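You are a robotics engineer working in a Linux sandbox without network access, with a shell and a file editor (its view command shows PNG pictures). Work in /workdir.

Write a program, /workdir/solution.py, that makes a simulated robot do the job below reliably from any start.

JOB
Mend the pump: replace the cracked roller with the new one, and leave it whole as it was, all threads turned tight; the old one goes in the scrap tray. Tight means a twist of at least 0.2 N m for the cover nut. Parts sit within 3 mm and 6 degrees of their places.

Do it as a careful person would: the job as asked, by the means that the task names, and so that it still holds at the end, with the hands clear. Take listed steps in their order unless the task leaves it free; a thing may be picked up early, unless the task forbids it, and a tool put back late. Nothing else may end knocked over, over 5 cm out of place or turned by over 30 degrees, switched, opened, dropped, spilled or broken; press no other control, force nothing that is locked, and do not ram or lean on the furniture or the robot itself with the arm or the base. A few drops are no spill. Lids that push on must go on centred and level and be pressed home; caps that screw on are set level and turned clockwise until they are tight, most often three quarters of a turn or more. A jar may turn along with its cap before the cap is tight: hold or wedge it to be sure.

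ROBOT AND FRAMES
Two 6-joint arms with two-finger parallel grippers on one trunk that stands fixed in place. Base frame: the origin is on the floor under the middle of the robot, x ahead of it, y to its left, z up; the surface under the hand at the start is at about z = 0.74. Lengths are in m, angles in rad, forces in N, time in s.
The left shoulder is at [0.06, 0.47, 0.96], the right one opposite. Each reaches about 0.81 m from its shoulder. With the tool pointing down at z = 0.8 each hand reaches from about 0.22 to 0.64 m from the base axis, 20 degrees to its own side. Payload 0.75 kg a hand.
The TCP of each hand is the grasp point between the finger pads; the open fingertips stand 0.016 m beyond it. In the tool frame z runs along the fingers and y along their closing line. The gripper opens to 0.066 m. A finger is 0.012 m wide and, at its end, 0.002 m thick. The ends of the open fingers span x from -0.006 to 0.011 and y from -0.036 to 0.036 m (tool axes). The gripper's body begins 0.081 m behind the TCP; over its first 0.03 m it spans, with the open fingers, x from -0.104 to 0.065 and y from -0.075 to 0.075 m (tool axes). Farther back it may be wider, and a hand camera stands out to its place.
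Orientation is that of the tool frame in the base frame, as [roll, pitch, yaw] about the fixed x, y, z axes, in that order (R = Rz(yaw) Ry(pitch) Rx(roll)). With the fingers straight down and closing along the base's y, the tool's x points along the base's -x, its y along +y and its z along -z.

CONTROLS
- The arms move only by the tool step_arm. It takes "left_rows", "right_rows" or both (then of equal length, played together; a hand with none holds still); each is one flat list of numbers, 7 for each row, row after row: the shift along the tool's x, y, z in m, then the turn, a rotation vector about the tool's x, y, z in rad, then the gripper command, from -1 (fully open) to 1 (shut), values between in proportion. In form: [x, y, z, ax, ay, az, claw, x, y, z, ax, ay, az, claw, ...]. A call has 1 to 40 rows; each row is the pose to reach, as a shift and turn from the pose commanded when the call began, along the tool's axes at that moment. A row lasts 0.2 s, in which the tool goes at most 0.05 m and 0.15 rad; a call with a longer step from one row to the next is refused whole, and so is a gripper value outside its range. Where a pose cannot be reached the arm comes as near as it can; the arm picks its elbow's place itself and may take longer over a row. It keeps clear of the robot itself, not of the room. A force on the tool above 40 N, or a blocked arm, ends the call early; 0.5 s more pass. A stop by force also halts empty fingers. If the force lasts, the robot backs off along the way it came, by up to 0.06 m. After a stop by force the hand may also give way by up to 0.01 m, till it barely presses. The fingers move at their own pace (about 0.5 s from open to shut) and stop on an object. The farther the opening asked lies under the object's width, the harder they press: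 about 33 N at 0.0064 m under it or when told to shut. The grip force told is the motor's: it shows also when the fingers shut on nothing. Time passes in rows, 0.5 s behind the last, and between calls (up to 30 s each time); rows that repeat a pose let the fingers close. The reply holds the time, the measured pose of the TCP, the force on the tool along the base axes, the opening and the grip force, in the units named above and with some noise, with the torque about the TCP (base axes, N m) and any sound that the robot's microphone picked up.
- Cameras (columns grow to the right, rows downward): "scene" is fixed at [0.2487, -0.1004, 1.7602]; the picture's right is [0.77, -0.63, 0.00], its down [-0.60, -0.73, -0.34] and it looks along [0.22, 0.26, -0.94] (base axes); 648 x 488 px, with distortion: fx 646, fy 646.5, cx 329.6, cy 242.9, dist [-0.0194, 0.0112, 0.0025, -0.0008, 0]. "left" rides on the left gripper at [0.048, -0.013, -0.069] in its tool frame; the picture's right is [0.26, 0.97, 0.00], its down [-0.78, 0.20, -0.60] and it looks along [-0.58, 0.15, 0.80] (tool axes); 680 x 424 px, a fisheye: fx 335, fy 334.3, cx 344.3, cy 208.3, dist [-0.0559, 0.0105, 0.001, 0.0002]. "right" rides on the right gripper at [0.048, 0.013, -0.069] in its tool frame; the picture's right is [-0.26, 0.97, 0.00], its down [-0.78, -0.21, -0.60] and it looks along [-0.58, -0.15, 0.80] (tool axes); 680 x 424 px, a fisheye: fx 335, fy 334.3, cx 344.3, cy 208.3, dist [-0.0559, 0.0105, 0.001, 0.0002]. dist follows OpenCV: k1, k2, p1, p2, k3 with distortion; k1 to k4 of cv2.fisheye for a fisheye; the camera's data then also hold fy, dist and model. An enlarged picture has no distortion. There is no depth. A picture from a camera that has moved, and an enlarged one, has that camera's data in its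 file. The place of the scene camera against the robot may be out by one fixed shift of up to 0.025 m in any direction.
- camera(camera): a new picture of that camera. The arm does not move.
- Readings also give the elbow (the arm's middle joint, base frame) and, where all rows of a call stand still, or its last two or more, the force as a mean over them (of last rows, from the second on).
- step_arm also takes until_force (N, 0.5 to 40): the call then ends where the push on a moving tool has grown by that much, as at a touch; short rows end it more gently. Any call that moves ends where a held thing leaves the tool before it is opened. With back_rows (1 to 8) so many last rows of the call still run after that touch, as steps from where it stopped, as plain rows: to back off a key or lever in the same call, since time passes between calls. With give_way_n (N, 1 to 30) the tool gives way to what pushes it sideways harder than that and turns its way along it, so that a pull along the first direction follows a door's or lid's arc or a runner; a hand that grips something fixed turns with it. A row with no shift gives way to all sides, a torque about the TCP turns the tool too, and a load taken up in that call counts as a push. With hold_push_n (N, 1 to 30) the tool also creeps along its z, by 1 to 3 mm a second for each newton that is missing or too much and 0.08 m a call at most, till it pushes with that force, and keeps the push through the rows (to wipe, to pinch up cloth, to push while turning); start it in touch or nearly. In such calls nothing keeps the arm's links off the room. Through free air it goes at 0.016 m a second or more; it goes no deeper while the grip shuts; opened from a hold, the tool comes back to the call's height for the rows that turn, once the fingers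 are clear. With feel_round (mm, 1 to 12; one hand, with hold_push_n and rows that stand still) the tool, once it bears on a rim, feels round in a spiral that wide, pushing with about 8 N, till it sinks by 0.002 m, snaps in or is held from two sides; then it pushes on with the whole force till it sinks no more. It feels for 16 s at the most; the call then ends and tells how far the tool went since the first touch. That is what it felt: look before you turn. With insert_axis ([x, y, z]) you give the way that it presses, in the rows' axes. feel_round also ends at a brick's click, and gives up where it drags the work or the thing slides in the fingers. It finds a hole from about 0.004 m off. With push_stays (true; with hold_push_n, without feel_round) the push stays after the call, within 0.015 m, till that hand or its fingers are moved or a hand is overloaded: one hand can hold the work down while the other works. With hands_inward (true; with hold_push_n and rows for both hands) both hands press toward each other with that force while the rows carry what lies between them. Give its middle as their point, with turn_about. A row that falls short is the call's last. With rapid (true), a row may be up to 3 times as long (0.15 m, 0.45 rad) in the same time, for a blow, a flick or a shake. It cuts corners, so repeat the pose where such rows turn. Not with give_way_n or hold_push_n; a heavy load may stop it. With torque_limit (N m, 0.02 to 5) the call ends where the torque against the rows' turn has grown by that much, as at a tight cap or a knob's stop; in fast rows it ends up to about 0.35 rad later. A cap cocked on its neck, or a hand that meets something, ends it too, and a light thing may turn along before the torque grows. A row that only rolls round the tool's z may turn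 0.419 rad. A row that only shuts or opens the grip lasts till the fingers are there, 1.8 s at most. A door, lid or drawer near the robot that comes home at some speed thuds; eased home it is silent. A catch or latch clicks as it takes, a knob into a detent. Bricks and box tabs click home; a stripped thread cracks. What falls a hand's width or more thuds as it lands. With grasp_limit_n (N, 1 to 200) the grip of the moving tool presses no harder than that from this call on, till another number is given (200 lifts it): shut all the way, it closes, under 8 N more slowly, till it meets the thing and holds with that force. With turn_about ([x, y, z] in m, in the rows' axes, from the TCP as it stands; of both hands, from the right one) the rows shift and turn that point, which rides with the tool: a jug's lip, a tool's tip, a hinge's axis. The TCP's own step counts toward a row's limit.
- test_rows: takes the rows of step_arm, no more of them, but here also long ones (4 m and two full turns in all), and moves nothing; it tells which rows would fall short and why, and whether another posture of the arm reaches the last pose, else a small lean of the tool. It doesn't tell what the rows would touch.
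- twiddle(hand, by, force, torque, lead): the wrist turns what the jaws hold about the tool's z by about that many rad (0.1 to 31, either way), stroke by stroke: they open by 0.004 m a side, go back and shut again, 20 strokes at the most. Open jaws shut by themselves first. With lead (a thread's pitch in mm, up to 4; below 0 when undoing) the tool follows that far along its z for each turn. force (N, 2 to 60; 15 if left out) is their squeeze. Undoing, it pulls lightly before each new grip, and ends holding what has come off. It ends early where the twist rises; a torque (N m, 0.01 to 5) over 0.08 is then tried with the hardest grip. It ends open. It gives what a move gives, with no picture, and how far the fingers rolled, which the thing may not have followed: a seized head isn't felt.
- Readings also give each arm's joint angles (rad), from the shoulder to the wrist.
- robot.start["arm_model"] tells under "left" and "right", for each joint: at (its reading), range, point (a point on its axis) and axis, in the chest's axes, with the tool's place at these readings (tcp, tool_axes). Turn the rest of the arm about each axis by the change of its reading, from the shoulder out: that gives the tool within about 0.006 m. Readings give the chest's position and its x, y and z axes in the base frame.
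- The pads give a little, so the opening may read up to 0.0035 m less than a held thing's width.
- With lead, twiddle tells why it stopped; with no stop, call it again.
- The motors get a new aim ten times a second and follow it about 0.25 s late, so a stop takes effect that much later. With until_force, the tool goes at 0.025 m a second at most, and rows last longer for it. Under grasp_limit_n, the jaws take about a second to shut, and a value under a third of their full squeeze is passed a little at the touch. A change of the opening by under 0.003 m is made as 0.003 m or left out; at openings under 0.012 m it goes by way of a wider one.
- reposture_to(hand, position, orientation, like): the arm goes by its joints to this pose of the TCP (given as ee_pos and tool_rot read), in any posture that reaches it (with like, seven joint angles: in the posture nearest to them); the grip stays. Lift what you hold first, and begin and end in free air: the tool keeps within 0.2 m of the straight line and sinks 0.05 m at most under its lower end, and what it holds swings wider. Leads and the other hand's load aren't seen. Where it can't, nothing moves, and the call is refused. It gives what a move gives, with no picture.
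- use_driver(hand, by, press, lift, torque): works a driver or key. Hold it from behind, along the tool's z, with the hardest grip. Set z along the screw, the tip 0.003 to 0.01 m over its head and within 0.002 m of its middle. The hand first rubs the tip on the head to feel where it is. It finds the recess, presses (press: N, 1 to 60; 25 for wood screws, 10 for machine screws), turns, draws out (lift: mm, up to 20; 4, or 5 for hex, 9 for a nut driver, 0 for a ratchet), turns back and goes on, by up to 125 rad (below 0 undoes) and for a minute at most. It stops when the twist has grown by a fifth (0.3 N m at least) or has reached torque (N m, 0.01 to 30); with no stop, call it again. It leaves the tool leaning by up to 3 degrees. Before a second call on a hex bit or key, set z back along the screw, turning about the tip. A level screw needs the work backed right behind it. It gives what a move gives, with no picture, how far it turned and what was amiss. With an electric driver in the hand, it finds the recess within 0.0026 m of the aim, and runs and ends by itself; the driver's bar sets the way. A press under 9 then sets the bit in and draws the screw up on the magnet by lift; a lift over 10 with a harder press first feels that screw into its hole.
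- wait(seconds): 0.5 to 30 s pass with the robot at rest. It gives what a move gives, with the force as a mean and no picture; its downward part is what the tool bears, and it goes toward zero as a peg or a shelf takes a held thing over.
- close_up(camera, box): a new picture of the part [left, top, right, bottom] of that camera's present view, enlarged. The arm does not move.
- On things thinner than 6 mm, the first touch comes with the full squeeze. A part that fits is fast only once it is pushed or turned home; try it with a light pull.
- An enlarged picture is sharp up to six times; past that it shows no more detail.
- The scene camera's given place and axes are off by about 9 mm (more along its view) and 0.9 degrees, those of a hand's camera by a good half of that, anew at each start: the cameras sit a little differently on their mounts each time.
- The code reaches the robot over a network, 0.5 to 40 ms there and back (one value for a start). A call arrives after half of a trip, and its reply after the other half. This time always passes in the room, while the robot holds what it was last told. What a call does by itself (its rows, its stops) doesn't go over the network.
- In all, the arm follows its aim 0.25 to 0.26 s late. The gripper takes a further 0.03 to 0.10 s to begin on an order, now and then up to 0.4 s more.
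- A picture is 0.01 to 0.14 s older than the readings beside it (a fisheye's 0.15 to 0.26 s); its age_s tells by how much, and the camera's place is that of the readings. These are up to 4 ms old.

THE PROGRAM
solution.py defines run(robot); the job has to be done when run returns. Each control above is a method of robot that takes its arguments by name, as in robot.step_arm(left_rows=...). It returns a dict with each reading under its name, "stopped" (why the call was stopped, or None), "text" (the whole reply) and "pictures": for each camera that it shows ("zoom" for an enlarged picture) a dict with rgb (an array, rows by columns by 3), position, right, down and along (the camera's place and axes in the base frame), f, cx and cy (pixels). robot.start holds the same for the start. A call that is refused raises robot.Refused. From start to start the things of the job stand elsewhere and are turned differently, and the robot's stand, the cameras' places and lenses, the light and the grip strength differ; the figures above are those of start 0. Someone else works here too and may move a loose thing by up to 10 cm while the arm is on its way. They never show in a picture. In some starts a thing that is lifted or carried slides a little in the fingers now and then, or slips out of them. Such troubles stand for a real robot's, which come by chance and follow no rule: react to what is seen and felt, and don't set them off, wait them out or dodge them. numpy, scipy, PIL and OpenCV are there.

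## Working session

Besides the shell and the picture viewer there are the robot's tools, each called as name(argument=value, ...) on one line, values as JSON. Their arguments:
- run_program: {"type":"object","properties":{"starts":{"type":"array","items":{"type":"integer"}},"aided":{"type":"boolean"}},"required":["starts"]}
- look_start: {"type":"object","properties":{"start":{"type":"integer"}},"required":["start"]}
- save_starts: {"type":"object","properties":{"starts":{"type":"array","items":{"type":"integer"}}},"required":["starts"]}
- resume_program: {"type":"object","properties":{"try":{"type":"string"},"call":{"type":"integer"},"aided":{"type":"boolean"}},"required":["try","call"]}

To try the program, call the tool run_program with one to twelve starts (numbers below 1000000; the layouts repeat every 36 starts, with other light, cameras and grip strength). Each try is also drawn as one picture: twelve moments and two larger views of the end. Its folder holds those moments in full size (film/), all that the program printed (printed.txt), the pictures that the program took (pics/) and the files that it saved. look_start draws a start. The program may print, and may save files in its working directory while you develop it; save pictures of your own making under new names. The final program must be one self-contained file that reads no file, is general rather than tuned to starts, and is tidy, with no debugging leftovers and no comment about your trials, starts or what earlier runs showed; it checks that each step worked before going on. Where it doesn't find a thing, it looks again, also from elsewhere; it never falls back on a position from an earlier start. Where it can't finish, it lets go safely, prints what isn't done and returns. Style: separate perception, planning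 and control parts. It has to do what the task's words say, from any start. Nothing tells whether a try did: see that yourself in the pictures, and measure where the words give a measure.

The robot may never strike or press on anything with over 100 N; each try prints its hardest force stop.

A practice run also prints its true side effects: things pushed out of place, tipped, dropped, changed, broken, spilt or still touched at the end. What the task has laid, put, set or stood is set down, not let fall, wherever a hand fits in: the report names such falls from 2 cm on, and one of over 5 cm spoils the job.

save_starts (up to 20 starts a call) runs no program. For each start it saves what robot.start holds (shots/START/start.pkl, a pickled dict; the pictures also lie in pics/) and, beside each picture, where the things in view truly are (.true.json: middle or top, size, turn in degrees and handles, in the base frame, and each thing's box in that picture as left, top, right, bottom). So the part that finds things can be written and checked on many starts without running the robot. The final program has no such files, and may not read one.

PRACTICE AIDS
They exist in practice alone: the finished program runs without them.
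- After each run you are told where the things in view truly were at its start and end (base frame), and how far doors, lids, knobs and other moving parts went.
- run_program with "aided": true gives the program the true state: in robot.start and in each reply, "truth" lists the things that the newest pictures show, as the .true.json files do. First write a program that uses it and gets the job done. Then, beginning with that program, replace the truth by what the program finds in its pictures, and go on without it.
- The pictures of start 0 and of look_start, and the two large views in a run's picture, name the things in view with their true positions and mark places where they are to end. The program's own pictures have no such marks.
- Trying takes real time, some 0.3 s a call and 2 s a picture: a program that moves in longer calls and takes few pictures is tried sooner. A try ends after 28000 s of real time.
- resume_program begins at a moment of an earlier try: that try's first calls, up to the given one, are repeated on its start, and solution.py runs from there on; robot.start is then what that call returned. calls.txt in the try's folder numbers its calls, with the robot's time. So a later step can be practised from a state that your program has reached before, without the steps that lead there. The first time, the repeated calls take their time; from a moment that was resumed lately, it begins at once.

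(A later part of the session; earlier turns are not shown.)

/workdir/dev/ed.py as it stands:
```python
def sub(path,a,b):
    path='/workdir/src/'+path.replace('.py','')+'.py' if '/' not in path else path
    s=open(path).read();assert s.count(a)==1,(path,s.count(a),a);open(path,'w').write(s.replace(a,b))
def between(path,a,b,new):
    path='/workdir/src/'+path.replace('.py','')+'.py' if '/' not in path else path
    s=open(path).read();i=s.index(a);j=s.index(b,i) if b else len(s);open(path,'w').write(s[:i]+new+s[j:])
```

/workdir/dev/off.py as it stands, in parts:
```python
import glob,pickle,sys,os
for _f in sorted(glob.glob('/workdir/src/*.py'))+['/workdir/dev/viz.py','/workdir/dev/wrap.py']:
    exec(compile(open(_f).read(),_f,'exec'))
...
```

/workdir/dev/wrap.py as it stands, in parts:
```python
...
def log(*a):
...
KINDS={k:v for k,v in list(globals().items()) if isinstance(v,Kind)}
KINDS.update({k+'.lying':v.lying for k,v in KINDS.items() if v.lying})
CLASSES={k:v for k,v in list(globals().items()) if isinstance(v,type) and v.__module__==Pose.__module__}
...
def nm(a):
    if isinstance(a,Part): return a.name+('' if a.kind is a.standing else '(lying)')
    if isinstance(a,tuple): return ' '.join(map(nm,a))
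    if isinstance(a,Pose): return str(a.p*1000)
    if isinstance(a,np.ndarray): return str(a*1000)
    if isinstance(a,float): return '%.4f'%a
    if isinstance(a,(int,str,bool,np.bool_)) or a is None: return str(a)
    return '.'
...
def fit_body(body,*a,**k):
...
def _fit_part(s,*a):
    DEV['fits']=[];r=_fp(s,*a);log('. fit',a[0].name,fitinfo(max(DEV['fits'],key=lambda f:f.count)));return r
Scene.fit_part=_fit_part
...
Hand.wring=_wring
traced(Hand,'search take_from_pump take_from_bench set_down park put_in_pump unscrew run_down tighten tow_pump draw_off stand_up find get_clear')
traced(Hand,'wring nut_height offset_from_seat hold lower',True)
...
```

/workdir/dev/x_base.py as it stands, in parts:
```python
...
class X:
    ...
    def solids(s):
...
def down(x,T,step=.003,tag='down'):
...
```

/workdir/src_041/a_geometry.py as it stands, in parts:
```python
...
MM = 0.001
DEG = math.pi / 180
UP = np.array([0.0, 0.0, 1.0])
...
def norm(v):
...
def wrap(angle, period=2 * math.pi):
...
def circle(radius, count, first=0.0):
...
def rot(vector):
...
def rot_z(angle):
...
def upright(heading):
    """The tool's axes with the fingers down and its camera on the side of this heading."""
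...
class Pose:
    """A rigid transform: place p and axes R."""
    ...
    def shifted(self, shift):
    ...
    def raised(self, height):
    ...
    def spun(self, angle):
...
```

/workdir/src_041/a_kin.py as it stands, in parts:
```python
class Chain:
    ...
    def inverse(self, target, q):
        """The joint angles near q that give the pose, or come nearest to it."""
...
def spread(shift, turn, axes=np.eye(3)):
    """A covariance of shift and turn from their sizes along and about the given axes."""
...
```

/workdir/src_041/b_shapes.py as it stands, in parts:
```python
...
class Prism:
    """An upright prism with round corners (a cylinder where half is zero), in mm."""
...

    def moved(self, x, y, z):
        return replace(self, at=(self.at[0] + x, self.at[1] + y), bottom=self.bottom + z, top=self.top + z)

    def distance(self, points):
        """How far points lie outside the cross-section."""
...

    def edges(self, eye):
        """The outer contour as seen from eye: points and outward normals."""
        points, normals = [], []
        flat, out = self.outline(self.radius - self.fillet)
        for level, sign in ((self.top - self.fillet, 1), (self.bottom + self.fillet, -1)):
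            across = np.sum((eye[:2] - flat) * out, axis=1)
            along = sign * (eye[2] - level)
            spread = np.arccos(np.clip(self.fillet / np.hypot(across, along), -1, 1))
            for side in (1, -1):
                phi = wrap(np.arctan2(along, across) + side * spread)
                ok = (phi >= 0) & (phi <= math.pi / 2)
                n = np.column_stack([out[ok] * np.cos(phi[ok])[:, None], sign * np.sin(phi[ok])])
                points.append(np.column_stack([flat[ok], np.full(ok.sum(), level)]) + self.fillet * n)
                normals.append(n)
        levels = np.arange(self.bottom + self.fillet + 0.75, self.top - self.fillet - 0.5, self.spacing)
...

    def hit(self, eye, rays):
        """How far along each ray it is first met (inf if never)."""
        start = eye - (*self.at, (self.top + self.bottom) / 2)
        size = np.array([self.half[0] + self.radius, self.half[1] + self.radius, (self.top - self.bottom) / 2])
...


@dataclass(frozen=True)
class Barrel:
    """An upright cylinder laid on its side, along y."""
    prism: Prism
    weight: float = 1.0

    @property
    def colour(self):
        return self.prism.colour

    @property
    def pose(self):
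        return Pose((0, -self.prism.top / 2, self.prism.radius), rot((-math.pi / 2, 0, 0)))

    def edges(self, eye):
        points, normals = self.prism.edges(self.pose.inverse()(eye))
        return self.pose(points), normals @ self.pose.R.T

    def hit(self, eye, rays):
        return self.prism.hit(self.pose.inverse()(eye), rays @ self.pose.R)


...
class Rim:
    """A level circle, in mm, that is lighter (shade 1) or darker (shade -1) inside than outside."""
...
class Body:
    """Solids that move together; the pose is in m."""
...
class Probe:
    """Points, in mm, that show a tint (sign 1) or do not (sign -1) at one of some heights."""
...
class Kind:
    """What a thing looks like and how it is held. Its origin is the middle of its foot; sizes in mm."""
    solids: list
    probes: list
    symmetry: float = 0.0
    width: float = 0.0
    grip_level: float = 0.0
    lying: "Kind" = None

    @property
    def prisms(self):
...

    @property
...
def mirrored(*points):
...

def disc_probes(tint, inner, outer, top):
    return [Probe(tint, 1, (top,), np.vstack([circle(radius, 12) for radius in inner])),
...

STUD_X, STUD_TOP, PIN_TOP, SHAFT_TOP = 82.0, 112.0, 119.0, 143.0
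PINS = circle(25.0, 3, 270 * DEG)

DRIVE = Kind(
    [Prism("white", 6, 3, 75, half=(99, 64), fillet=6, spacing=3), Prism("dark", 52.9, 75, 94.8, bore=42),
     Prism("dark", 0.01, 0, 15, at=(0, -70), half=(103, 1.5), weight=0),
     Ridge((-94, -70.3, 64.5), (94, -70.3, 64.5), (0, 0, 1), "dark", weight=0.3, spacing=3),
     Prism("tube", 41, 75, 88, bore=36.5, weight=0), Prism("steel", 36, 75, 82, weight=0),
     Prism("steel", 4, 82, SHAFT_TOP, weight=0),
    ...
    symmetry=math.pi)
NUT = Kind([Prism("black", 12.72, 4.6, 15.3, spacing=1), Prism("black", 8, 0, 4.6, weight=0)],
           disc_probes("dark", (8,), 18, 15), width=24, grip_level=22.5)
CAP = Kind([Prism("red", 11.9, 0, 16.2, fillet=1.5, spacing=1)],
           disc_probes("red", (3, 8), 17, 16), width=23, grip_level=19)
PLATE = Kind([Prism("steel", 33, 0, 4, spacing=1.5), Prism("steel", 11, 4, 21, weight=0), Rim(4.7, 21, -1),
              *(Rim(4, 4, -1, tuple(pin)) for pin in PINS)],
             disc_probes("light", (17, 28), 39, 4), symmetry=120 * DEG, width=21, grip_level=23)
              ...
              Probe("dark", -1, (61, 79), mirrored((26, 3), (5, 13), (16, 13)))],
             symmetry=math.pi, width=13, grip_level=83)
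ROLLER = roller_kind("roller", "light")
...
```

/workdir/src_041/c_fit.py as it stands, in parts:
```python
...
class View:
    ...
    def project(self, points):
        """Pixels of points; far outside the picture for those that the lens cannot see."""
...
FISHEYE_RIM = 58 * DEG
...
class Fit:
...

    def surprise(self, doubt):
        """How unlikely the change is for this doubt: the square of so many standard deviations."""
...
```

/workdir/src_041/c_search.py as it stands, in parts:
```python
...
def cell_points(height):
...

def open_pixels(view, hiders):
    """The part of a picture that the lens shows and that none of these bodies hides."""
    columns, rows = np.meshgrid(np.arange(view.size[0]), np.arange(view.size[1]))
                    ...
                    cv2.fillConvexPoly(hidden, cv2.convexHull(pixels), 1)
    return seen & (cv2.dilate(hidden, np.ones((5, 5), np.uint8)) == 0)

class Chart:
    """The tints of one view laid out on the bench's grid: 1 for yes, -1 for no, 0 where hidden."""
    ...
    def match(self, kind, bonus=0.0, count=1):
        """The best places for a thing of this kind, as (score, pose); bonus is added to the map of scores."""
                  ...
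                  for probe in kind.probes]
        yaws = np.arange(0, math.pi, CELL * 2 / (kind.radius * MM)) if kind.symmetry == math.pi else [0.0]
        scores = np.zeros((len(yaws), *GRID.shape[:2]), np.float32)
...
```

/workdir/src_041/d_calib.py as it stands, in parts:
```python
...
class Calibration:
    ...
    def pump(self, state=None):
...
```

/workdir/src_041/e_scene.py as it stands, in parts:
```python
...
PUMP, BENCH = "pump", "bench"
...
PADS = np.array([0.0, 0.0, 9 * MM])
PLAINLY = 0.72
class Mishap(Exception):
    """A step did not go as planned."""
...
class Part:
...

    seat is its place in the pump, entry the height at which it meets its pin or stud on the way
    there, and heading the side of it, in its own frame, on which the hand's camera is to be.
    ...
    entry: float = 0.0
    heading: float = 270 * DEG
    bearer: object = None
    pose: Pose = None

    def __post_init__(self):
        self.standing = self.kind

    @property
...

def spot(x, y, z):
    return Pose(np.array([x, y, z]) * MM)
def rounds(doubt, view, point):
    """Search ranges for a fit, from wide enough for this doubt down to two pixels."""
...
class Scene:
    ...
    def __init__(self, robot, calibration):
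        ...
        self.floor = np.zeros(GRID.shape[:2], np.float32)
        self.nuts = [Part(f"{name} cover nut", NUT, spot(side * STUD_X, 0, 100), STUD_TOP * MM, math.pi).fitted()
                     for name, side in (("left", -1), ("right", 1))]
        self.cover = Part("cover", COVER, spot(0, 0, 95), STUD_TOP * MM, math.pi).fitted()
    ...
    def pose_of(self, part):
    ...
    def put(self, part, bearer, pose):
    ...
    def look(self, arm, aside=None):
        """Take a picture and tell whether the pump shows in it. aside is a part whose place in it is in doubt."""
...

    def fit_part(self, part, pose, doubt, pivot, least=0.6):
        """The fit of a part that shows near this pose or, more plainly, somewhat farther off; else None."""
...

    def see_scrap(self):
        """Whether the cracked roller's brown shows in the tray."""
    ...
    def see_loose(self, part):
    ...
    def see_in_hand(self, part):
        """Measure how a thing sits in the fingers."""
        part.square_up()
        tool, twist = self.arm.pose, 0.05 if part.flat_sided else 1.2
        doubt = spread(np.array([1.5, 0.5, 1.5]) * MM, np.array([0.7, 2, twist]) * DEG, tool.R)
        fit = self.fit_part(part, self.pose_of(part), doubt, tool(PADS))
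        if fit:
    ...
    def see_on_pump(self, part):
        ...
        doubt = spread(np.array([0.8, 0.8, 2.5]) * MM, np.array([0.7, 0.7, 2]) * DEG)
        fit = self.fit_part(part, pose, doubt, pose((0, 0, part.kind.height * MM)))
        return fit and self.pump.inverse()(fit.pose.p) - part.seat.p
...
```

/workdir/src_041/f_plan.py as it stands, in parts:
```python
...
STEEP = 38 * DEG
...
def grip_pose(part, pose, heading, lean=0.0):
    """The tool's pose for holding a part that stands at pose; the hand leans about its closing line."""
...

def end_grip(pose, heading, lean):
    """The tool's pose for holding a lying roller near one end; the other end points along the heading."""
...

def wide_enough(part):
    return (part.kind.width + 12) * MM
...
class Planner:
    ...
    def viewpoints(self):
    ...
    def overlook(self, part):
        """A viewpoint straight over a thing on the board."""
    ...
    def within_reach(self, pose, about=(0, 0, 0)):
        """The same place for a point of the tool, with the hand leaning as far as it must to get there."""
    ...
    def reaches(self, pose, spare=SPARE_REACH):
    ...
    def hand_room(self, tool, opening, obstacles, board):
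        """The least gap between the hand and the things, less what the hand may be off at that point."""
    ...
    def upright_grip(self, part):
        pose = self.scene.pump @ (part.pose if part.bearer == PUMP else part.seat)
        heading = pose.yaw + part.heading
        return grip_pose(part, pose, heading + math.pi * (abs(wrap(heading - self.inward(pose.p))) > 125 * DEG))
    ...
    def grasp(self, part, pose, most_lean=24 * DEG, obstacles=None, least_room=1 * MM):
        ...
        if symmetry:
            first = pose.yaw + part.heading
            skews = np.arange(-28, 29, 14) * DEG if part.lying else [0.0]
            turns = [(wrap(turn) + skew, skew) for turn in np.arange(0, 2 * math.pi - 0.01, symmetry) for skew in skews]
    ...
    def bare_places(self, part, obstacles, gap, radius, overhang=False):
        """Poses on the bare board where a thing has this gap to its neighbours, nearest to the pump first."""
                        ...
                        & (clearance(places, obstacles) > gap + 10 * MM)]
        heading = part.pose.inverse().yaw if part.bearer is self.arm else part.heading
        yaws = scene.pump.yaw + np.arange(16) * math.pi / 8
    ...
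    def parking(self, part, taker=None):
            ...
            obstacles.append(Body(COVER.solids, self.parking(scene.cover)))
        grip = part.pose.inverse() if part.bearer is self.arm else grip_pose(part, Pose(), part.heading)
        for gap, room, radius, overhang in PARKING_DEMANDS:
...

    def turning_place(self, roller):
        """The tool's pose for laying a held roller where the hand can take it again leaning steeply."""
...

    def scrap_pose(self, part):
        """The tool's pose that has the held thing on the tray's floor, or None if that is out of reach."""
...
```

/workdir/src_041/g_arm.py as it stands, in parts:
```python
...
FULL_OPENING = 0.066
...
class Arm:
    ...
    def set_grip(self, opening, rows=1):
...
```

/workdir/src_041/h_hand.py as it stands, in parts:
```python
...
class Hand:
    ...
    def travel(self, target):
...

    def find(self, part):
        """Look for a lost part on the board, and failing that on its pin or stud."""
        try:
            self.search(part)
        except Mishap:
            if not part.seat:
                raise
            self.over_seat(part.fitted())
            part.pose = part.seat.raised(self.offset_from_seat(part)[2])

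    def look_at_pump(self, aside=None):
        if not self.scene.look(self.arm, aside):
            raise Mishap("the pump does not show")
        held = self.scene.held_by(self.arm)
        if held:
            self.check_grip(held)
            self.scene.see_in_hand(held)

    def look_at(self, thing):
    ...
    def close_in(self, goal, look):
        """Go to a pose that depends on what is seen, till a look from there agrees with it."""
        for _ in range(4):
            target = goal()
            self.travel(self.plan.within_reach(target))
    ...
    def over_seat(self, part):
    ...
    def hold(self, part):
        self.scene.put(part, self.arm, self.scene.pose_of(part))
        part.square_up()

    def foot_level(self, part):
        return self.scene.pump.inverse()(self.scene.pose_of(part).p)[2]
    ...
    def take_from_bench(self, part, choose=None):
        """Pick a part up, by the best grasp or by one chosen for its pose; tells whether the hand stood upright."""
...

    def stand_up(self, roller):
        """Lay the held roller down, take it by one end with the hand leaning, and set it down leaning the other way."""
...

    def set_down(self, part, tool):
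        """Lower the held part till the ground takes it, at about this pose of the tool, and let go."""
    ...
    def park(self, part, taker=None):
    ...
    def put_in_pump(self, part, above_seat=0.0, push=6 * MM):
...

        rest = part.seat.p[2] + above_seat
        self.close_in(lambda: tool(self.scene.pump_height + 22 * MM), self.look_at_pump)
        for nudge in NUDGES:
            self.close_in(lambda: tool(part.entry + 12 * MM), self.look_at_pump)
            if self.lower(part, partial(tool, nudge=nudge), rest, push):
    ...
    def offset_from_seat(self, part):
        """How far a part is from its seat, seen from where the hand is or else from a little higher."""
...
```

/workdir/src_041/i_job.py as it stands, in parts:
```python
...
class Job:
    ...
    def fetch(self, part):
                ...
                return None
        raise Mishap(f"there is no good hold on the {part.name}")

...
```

View /workdir/m.png

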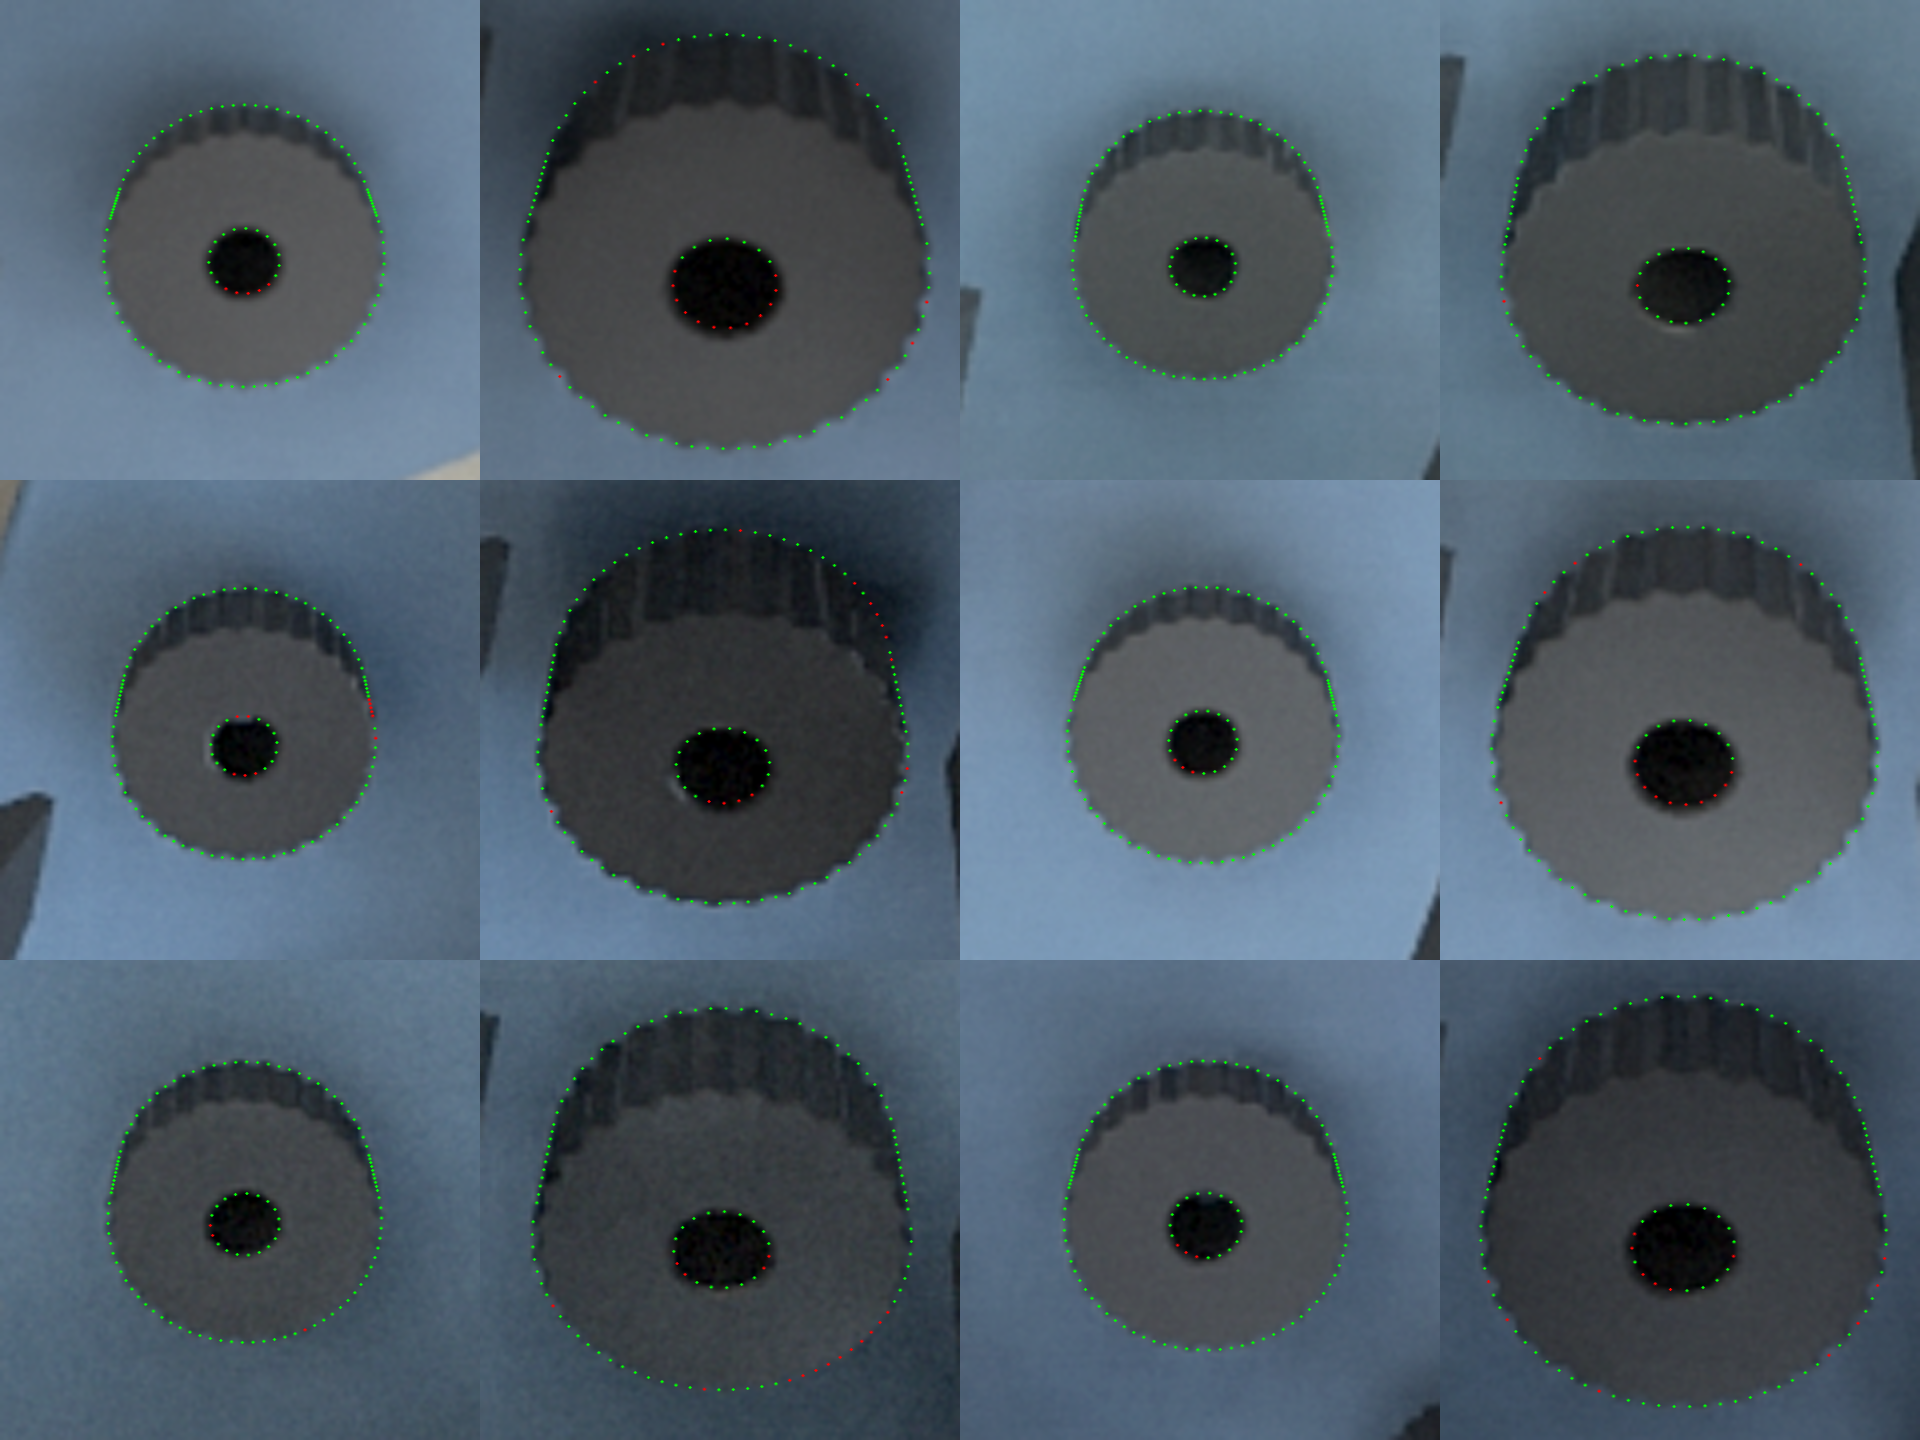

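```bash
cd /workdir/dev; python3 - <<'E'
from ed import *
between('b_shapes','class Barrel:','    def edges(self, eye):\n        points, normals = self.prism.edges','''class Barrel:
    """An upright cylinder laid along y, with its middle at this level over the origin."""
    prism: Prism
    level: float

    @property
    def colour(self):
        return self.prism.colour

    @property
    def weight(self):
        return self.prism.weight

    @property
    def pose(self):
        return Pose((0, -self.prism.middle, self.level), rot((-math.pi / 2, 0, 0)))

''')
sub('b_shapes','''    def moved(self, x, y, z):
        return replace(self, at=(self.at[0] + x, self.at[1] + y), bottom''','''    @property
    def middle(self):
        return (self.top + self.bottom) / 2

    def moved(self, x, y, z):
        return replace(self, at=(self.at[0] + x, self.at[1] + y), bottom''')
sub('b_shapes','start = eye - (*self.at, (self.top + self.bottom) / 2)','start = eye - (*self.at, self.middle)')
sub('b_shapes','''    """What a thing looks like and how it is held. Its origin is the middle of its foot; sizes in mm."""
''','''    """What a thing looks like and how it is held. Its origin is the middle of its foot; sizes in mm.

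    heading is the side of it on which the hand's camera is to be; fallen holds its kinds when it
    lies on its side and when it stands on its head.
    """
''')
sub('b_shapes','''    lying: "Kind" = None
''','''    heading: float = 270 * DEG
    fallen: tuple = ()

    @property
    def flat_sided(self):
        return self.symmetry == math.pi
''')
between('b_shapes','def disc_probes','STUD_X, STUD_TOP','''def surround(tint, level, points):
    """A light thing shows only against the board; others show against any tint but their own."""
    return Probe("board", 1, (level,), points) if tint == "light" else Probe(tint, -1, (level,), points)


def disc_probes(tint, inner, outer, top):
    return [Probe(tint, 1, (top,), np.vstack([circle(radius, 12) for radius in inner])),
            surround(tint, top, circle(outer, 16))]


def lying_kind(prisms, tint, width):
    """A round thing on its side, with its top along y."""
    r, half = prisms[0].radius, (prisms[0].top - prisms[0].bottom) / 2
    return Kind([*(Barrel(prism, r) for prism in prisms), Prism("glass", 1, 0, 2 * r, half=(r - 1, half - 1), weight=0)],
                [Probe(tint, 1, (r + 2,), mirrored(*((x, y * half) for x in (2, 6) for y in (0.2, 0.75)))),
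                 surround(tint, r, mirrored((3, half + 10), (12, half + 9), (r + 7, 4), (r + 7, half)))],
                symmetry=math.pi, width=width, grip_level=r + 9)


def roller_kind(colour, tint):
    body = Prism(colour, 11, 0, 30, spacing=1)
    return Kind([body, Rim(4.3, 30, -1), Rim(11, 30, 1, near_side_only=True)], disc_probes(tint, (7.5,), 16, 30),
                width=21, grip_level=34, fallen=(lying_kind([body], tint, 21),))


def nut_kind():
    knurl, collar = Prism("black", 12.72, 4.6, 15.3, spacing=1), Prism("black", 8, 0, 4.6, weight=0)
    flipped = Kind([knurl.moved(0, 0, -4.6), collar.moved(0, 0, 10.7), Rim(3.35, 15.3, -1)],
                   disc_probes("dark", (8,), 18, 11), width=24, grip_level=19.5)
    lying = lying_kind([knurl, Prism("unknown", 8.5, 0, 21, weight=0)], "dark", 24)
    return Kind([knurl, collar], disc_probes("dark", (8,), 18, 15), width=24, grip_level=22.5, heading=math.pi,
                fallen=(lying, flipped))


def cap_kind():
    body = Prism("red", 11.9, 0, 16.2, fillet=1.5, spacing=1)
    flipped = Kind([body, Rim(4, 16.2, -1)], disc_probes("red", (8,), 17, 16), width=23, grip_level=19)
    return Kind([body], disc_probes("red", (3, 8), 17, 16), width=23, grip_level=19,
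                fallen=(lying_kind([body], "red", 23), flipped))


''')
sub('b_shapes','STUD_X, STUD_TOP, PIN_TOP, SHAFT_TOP = 82.0, 112.0, 119.0, 143.0','STUD_X, STUD_TOP, PIN_TOP, SHAFT_TOP = 82.0, 112.0, 119.0, 143.0\nBOX_TOP, BOARD_THICKNESS = 75.0, 10.0')
between('b_shapes','NUT = Kind(','PLATE = Kind','NUT, CAP = nut_kind(), cap_kind()\n')
sub('b_shapes','symmetry=math.pi, width=13, grip_level=83)','symmetry=math.pi, width=13, grip_level=83, heading=math.pi)')
sub('b_shapes','Prism("white", 6, 3, 75, half','Prism("white", 6, 3, BOX_TOP, half')

sub('c_fit','''    def surprise(self, doubt):''','''    @property
    def merit(self):
        """The points of the contour that were found, less those that were not."""
        return self.count * (2 - 1 / self.share)

    def surprise(self, doubt):''')

between('c_search','def open_pixels','    return seen &','''def open_pixels(view, hiders, level):
    """The part of a picture that the lens shows and that no solid of these bodies above the level hides."""
    columns, rows = np.meshgrid(np.arange(view.size[0]), np.arange(view.size[1]))
    seen = np.hypot(columns - view.centre[0], rows - view.centre[1]) < 0.92 * view.focal[0] * FISHEYE_RIM
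    hidden = np.zeros(seen.shape, np.uint8)
    for body in hiders:
        for solid in body.solids:
            if isinstance(solid, (Prism, Hull)):
                skin = body.pose(solid.skin() * MM)
                pixels = view.project(skin)
                pixels = pixels[np.abs(pixels).max(axis=1) < 2000].astype(np.int32)
                if len(pixels) and skin[:, 2].max() > level + 3 * MM:
                    cv2.fillConvexPoly(hidden, cv2.convexHull(pixels), 1)
''')
sub('c_search','open_pixels(view, hiders)\n','open_pixels(view, hiders, level)\n')
sub('c_search','if kind.symmetry == math.pi else','if kind.flat_sided else')

between('e_scene','    seat is its place in the pump','def spot','''    seat is its place in the pump and entry the height at which it meets its pin or stud on the way
    there. Once it has been lost it is unsure which way up it rests, and its ground may be off the board.
    """
    name: str
    kind: Kind
    seat: Pose = None
    entry: float = 0.0
    bearer: object = None
    pose: Pose = None
    unsure: bool = False
    ground: float = 0.0

    def __post_init__(self):
        self.standing = self.kind

    @property
    def fallen(self):
        return self.kind is not self.standing

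    @property
    def attitudes(self):
        return (self.standing, *self.standing.fallen)

    @property
    def lost(self):
        return self.bearer is None and self.pose is not None

    def square_up(self):
        """The fingers centre a held thing between them, and turn one with flat sides in line with them."""
        turn = wrap(self.pose.inverse().yaw - self.kind.heading, math.pi) if self.kind.flat_sided else 0.0
        self.pose = self.pose.shifted(self.pose.p * (0, -1, 0)) @ Pose().spun(turn)

    def fitted(self):
        self.kind, self.bearer, self.pose = self.standing, PUMP, self.seat
        return self


''')
sub('e_scene','STUD_TOP * MM, math.pi).fitted()\n                     for','STUD_TOP * MM).fitted()\n                     for')
sub('e_scene','STUD_TOP * MM, math.pi).fitted()','STUD_TOP * MM).fitted()')
between('e_scene','    def fit_part(self','    def see_scrap','''    def fit_part(self, part, guesses, doubt, pivot, least=0.6):
        """The fit of a part that shows near one of these bodies or, more plainly, somewhat farther off; else None."""
        hiders = self.hiders(part)
        for doubt, least in ((doubt, least), (9 * doubt, PLAINLY)):
            fit = max((fit_body(guess, hiders, [self.view], doubt, pivot, rounds(doubt, self.view, pivot))
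                       for guess in guesses), key=lambda fit: fit.count)
            if fit.share > least and fit.count >= 20 and fit.surprise(doubt) < 30:
                return fit
        return None

    def fit_resting(self, part, kind, pose, least):
        top = pose((0, 0, kind.height * MM))
        slack = 1.5 * MM + 0.015 * norm(top - self.view.pose.p)
        doubt = spread(np.array([slack, slack, 1.2 * MM]), np.array([0.3, 0.3, 4]) * DEG)
        turnable = kind is PLATE or kind.flat_sided and kind is not part.standing
        turns = np.arange(-5, 5) * kind.symmetry / 10 if turnable else [0]
        return self.fit_part(part, [Body(kind.solids, pose.spun(turn)) for turn in turns], doubt, top, least)

    def grounds(self):
        """Where a fallen thing may come to rest: the heights of board, pump and table, with their cells of the grid."""
        board, points = self.board(), self.pump.inverse()(cell_points(self.level).reshape(-1, 3))
        return [(0.0, board), (BOX_TOP * MM, DRIVE.solids[0].distance(points / MM).reshape(board.shape) < 0),
                (-BOARD_THICKNESS * MM, ndimage.binary_dilation(board, iterations=30) & ~board)]

    def candidates(self, part, kinds):
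        """The kinds and poses of a thing that the colours of the picture suggest."""
        for height, cells in self.grounds() if part.unsure else self.grounds()[:1]:
            chart = Chart(self.view, self.level + height, self.hiders(part))
            yield from ((kind, pose) for kind in kinds for score, pose in chart.match(kind, cells - 1.0, count=5)
                        if score > (0.4 if kind is part.standing else 0.6))

    def see_on_bench(self, part):
        """Measure the place of a thing on the bench, even if it has been moved or has fallen."""
        kinds, was = part.attitudes if part.unsure else (part.kind,), part.bearer == BENCH and part.pose
        same_place = [(kind, Pose([*was.p[:2], self.level + part.ground], rot_z(was.yaw))) for kind in kinds if was]
        for guesses, least, merit in ((same_place, 0.6, 0), (self.candidates(part, kinds), PLAINLY, 50)):
            fits = [(self.fit_resting(part, kind, pose, least), kind, pose) for kind, pose in guesses]
            fits = [entry for entry in fits if entry[0] and entry[0].merit > merit]
            if fits:
                fit, part.kind, pose = max(fits, key=lambda entry: entry[0].merit)
                turn = wrap(was.yaw - fit.pose.yaw) if was and part.kind.symmetry else 0.0
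                self.put(part, BENCH, fit.pose.spun(turn and turn - wrap(turn, part.kind.symmetry)))
                part.ground = pose.p[2] - self.level
                return True
        return False

''')
sub('e_scene','0.05 if part.flat_sided else 1.2','0.05 if part.kind.flat_sided else 1.2')
sub('e_scene','fit = self.fit_part(part, self.pose_of(part), doubt, tool(PADS))','fit = self.fit_part(part, [Body(part.kind.solids, self.pose_of(part))], doubt, tool(PADS))')
sub('e_scene','fit = self.fit_part(part, pose, doubt, pose((0, 0, part.kind.height * MM)))','fit = self.fit_part(part, [Body(part.kind.solids, pose)], doubt, pose((0, 0, part.kind.height * MM)))')

between('f_plan','def end_grip','def wide_enough','''def end_grip(kind, pose, heading):
    """The tool's pose, leaning steeply, for tipping a fallen thing so that its side along the heading goes down."""
    if kind.flat_sided:
        heading += wrap(pose.yaw + kind.heading - heading, math.pi)
    body = kind.prisms[0]
    pads = pose.p + rot_z(heading) @ (-max(4.5, 0.7 * body.half[1]), 0, body.middle + 3.5) * MM
    return Pose(pads, upright(heading) @ rot((0, STEEP, 0))) @ Pose(-PADS)


''')
sub('f_plan','heading = pose.yaw + part.heading','heading = pose.yaw + part.kind.heading')
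sub('f_plan','first = pose.yaw + part.heading','first = pose.yaw + part.kind.heading')
sub('f_plan','if part.lying else [0.0]','if part.fallen else [0.0]')
sub('f_plan','self.arm else part.heading','self.arm else part.kind.heading')
sub('f_plan','grip_pose(part, Pose(), part.heading)','grip_pose(part, Pose(), part.kind.heading)')
between('f_plan','    def turning_place','    def scrap_pose','''    def turning_place(self, part):
        """The tool's pose for laying a held part where the hand can take it again leaning steeply."""
        obstacles, board = self.obstacles(part), self.scene.board()
        for pose in self.bare_places(part, obstacles, 20 * MM, 0.58):
            tool = pose @ part.pose.inverse()
            if all(self.hand_room(each.raised(3 * MM), wide_enough(part), obstacles, board) > 5 * MM
                   and self.reaches(each) and self.reaches(each.raised(0.18))
                   for each in (tool, end_grip(part.kind, pose, tool.yaw))):
                return tool
        raise Mishap(f"there is no room to stand up the {part.name}")

''')

between('h_hand','    def find(self, part):','    def look_at_pump','''    def find(self, part):
        """Look for a lost part and make sure of it from close by; failing that, look on its pin or stud."""
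        def shows_from(pose):
            self.travel(self.plan.within_reach(pose))
            self.scene.look(self.arm)
            part.bearer, part.unsure = None, True
            return self.scene.see_loose(part)

        self.arm.set_grip(FULL_OPENING)
        for pose in self.plan.viewpoints():
            if shows_from(pose) and (part.bearer != BENCH or shows_from(self.plan.overlook(part))):
                return
        if not part.seat:
            raise Mishap(f"the {part.name} is not to be found")
        self.over_seat(part.fitted())
        part.pose = part.seat.raised(self.offset_from_seat(part)[2])

''')
sub('h_hand','''        self.scene.put(part, self.arm, self.scene.pose_of(part))
        part.square_up()
''','''        self.scene.put(part, self.arm, self.scene.pose_of(part))
        part.unsure, part.ground = False, 0.0
        part.square_up()
''')
between('h_hand','    def stand_up','    def set_down','''    def tip_over(self, part):
        """Turn the held, fallen part a quarter turn nearer to standing.

        It is laid down, taken again with the hand leaning steeply, and set down leaning the other way.
        """
        kind, laying = part.kind, self.plan.turning_place(part)
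        self.set_down(part, laying)
        self.take_from_bench(part, partial(end_grip, kind, heading=laying.yaw))
        middle, tool = self.scene.pose_of(part)(UP * kind.prisms[0].middle * MM), self.arm.pose
        part.kind, part.unsure = part.attitudes[part.attitudes.index(kind) - 1], True
        tipped = Pose(middle, rot(2 * STEEP * tool.R[:, 1]) @ rot_z(tool.yaw - part.kind.heading))
        self.scene.put(part, self.arm, tipped @ spot(0, 0, -part.kind.prisms[0].middle - 2.5))
        self.park(part)

''')
sub('h_hand','''        rest = part.seat.p[2] + above_seat
''','''        rest = part.seat.p[2] + above_seat
        self.scene.look(self.arm)
        self.scene.see_in_hand(part)
''')
between('i_job','        for _ in range(4):\n            if not self.left.take_from_bench','        raise Mishap(f"there is no good hold','''        for _ in range(6):
            if not self.left.take_from_bench(part):
                self.left.park(part)
            elif part.fallen:
                self.left.tip_over(part)
            else:
                return None
''')
sub('/workdir/dev/wrap.py',"KINDS.update({k+'.lying':v.lying for k,v in KINDS.items() if v.lying})","KINDS.update({k+n:f for k,v in KINDS.items() for n,f in zip(('.lying','.flipped'),v.fallen)})")
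sub('/workdir/dev/wrap.py',"return a.name+('' if a.kind is a.standing else '(lying)')","return a.name+['','(lying)','(flipped)'][a.attitudes.index(a.kind)]+('?' if a.unsure else '')+('@%d'%round(a.ground*1000) if abs(a.ground)>.003 else '')")
sub('/workdir/dev/wrap.py',"stand_up","tip_over")
sub('/workdir/dev/wrap.py',"log('. fit',a[0].name,fitinfo","log('. fit',a[0].name,[k for k,v in KINDS.items() if v.solids is a[1][0].solids][0],fitinfo")
E
grep -n "lying\|\.heading\|flat_sided" ../src/*.py | cut -c1-170; cat t13.py; cat t41.py
```

```text
../src/b_shapes.py:232:    def flat_sided(self):
../src/b_shapes.py:262:def lying_kind(prisms, tint, width):
../src/b_shapes.py:274:                width=21, grip_level=34, fallen=(lying_kind([body], tint, 21),))
../src/b_shapes.py:281:    lying = lying_kind([knurl, Prism("unknown", 8.5, 0, 21, weight=0)], "dark", 24)
../src/b_shapes.py:283:                fallen=(lying, flipped))
../src/b_shapes.py:290:                fallen=(lying_kind([body], "red", 23), flipped))
../src/c_search.py:71:        yaws = np.arange(0, math.pi, CELL * 2 / (kind.radius * MM)) if kind.flat_sided else [0.0]
../src/e_scene.py:48:        turn = wrap(self.pose.inverse().yaw - self.kind.heading, math.pi) if self.kind.flat_sided else 0.0
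../src/e_scene.py:196:        turnable = kind is PLATE or kind.flat_sided and kind is not part.standing
../src/e_scene.py:242:        tool, twist = self.arm.pose, 0.05 if part.kind.flat_sided else 1.2
../src/f_plan.py:51:    if kind.flat_sided:
../src/f_plan.py:52:        heading += wrap(pose.yaw + kind.heading - heading, math.pi)
../src/f_plan.py:132:        heading = pose.yaw + part.kind.heading
../src/f_plan.py:151:            first = pose.yaw + part.kind.heading
../src/f_plan.py:178:        heading = part.pose.inverse().yaw if part.bearer is self.arm else part.kind.heading
../src/f_plan.py:194:        grip = part.pose.inverse() if part.bearer is self.arm else grip_pose(part, Pose(), part.kind.heading)
../src/h_hand.py:180:        tipped = Pose(middle, rot(2 * STEEP * tool.R[:, 1]) @ rot_z(tool.yaw - part.kind.heading))
exec(open('/workdir/dev/off.py').read())
LOGF=open('/dev/null','w')
for s in range(36):
    j,st=at_start(s);sc=j.scene;arm=j.left.arm;g=truth(s);p=st['pictures']['left']
    m,f=fit_mount([View(p,arm.read_pose.inverse()@camera_pose(p))],.066);sc.calibration.mounts['left']=m
    t0=time.time();ok=sc.look(arm);fi=sorted(round(f.share*100) for f in DEV['fits'])[::-1][:7]
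    if not ok: print(s,'NO PUMP',fi);continue
    t=g('pump drive')[0];TP=Pose(t['centre'][:2]+[.75],rot_z(t['yaw']*DEG));out=[]
    for part,tr in ((sc.spare,[t for t in g('roller') if t['centre'][2]<0.8]),(sc.tray,g('scrap tray'))):
        r=sc.see_on_bench(part);out.append((part.name[:5],fitinfo(DEV['fits'][-1],False),(sc.pump.inverse()(part.pose.p)-TP.inverse()(tr[0]['centre']))[:2]*1000 if r and tr else r))
    print(s,fi,(sc.pump.p-TP.p)*1000,*out,'%.1fs'%(time.time()-t0))
import off,sys
from off import *
off.LOGF=open('/dev/null','w')
for d in sorted(glob.glob('/workdir/runs/02[56]_*')):
    run=os.path.basename(d)
    txt=open(d+'/log.txt').read().split('STEP 1')[0];n=txt.count('# look');out=[]
    for k in range(1,n+1):
        j,sc=replay(run,k)
        if not sc.pump: continue
        for p in (sc.spare,sc.tray): p.bearer=p.pose=None
        for p in (sc.spare,sc.tray):
            f=sc.fit_anywhere(p)
            if f: out.append('%d%s:%d/%d(%d,%d)'%(k,p.name[0],f.share*100,f.count,*sc.pump.inverse()(f.pose.p)[:2]*1000))
    print(run[9:],*sorted(out,key=lambda s:s[1]))
```

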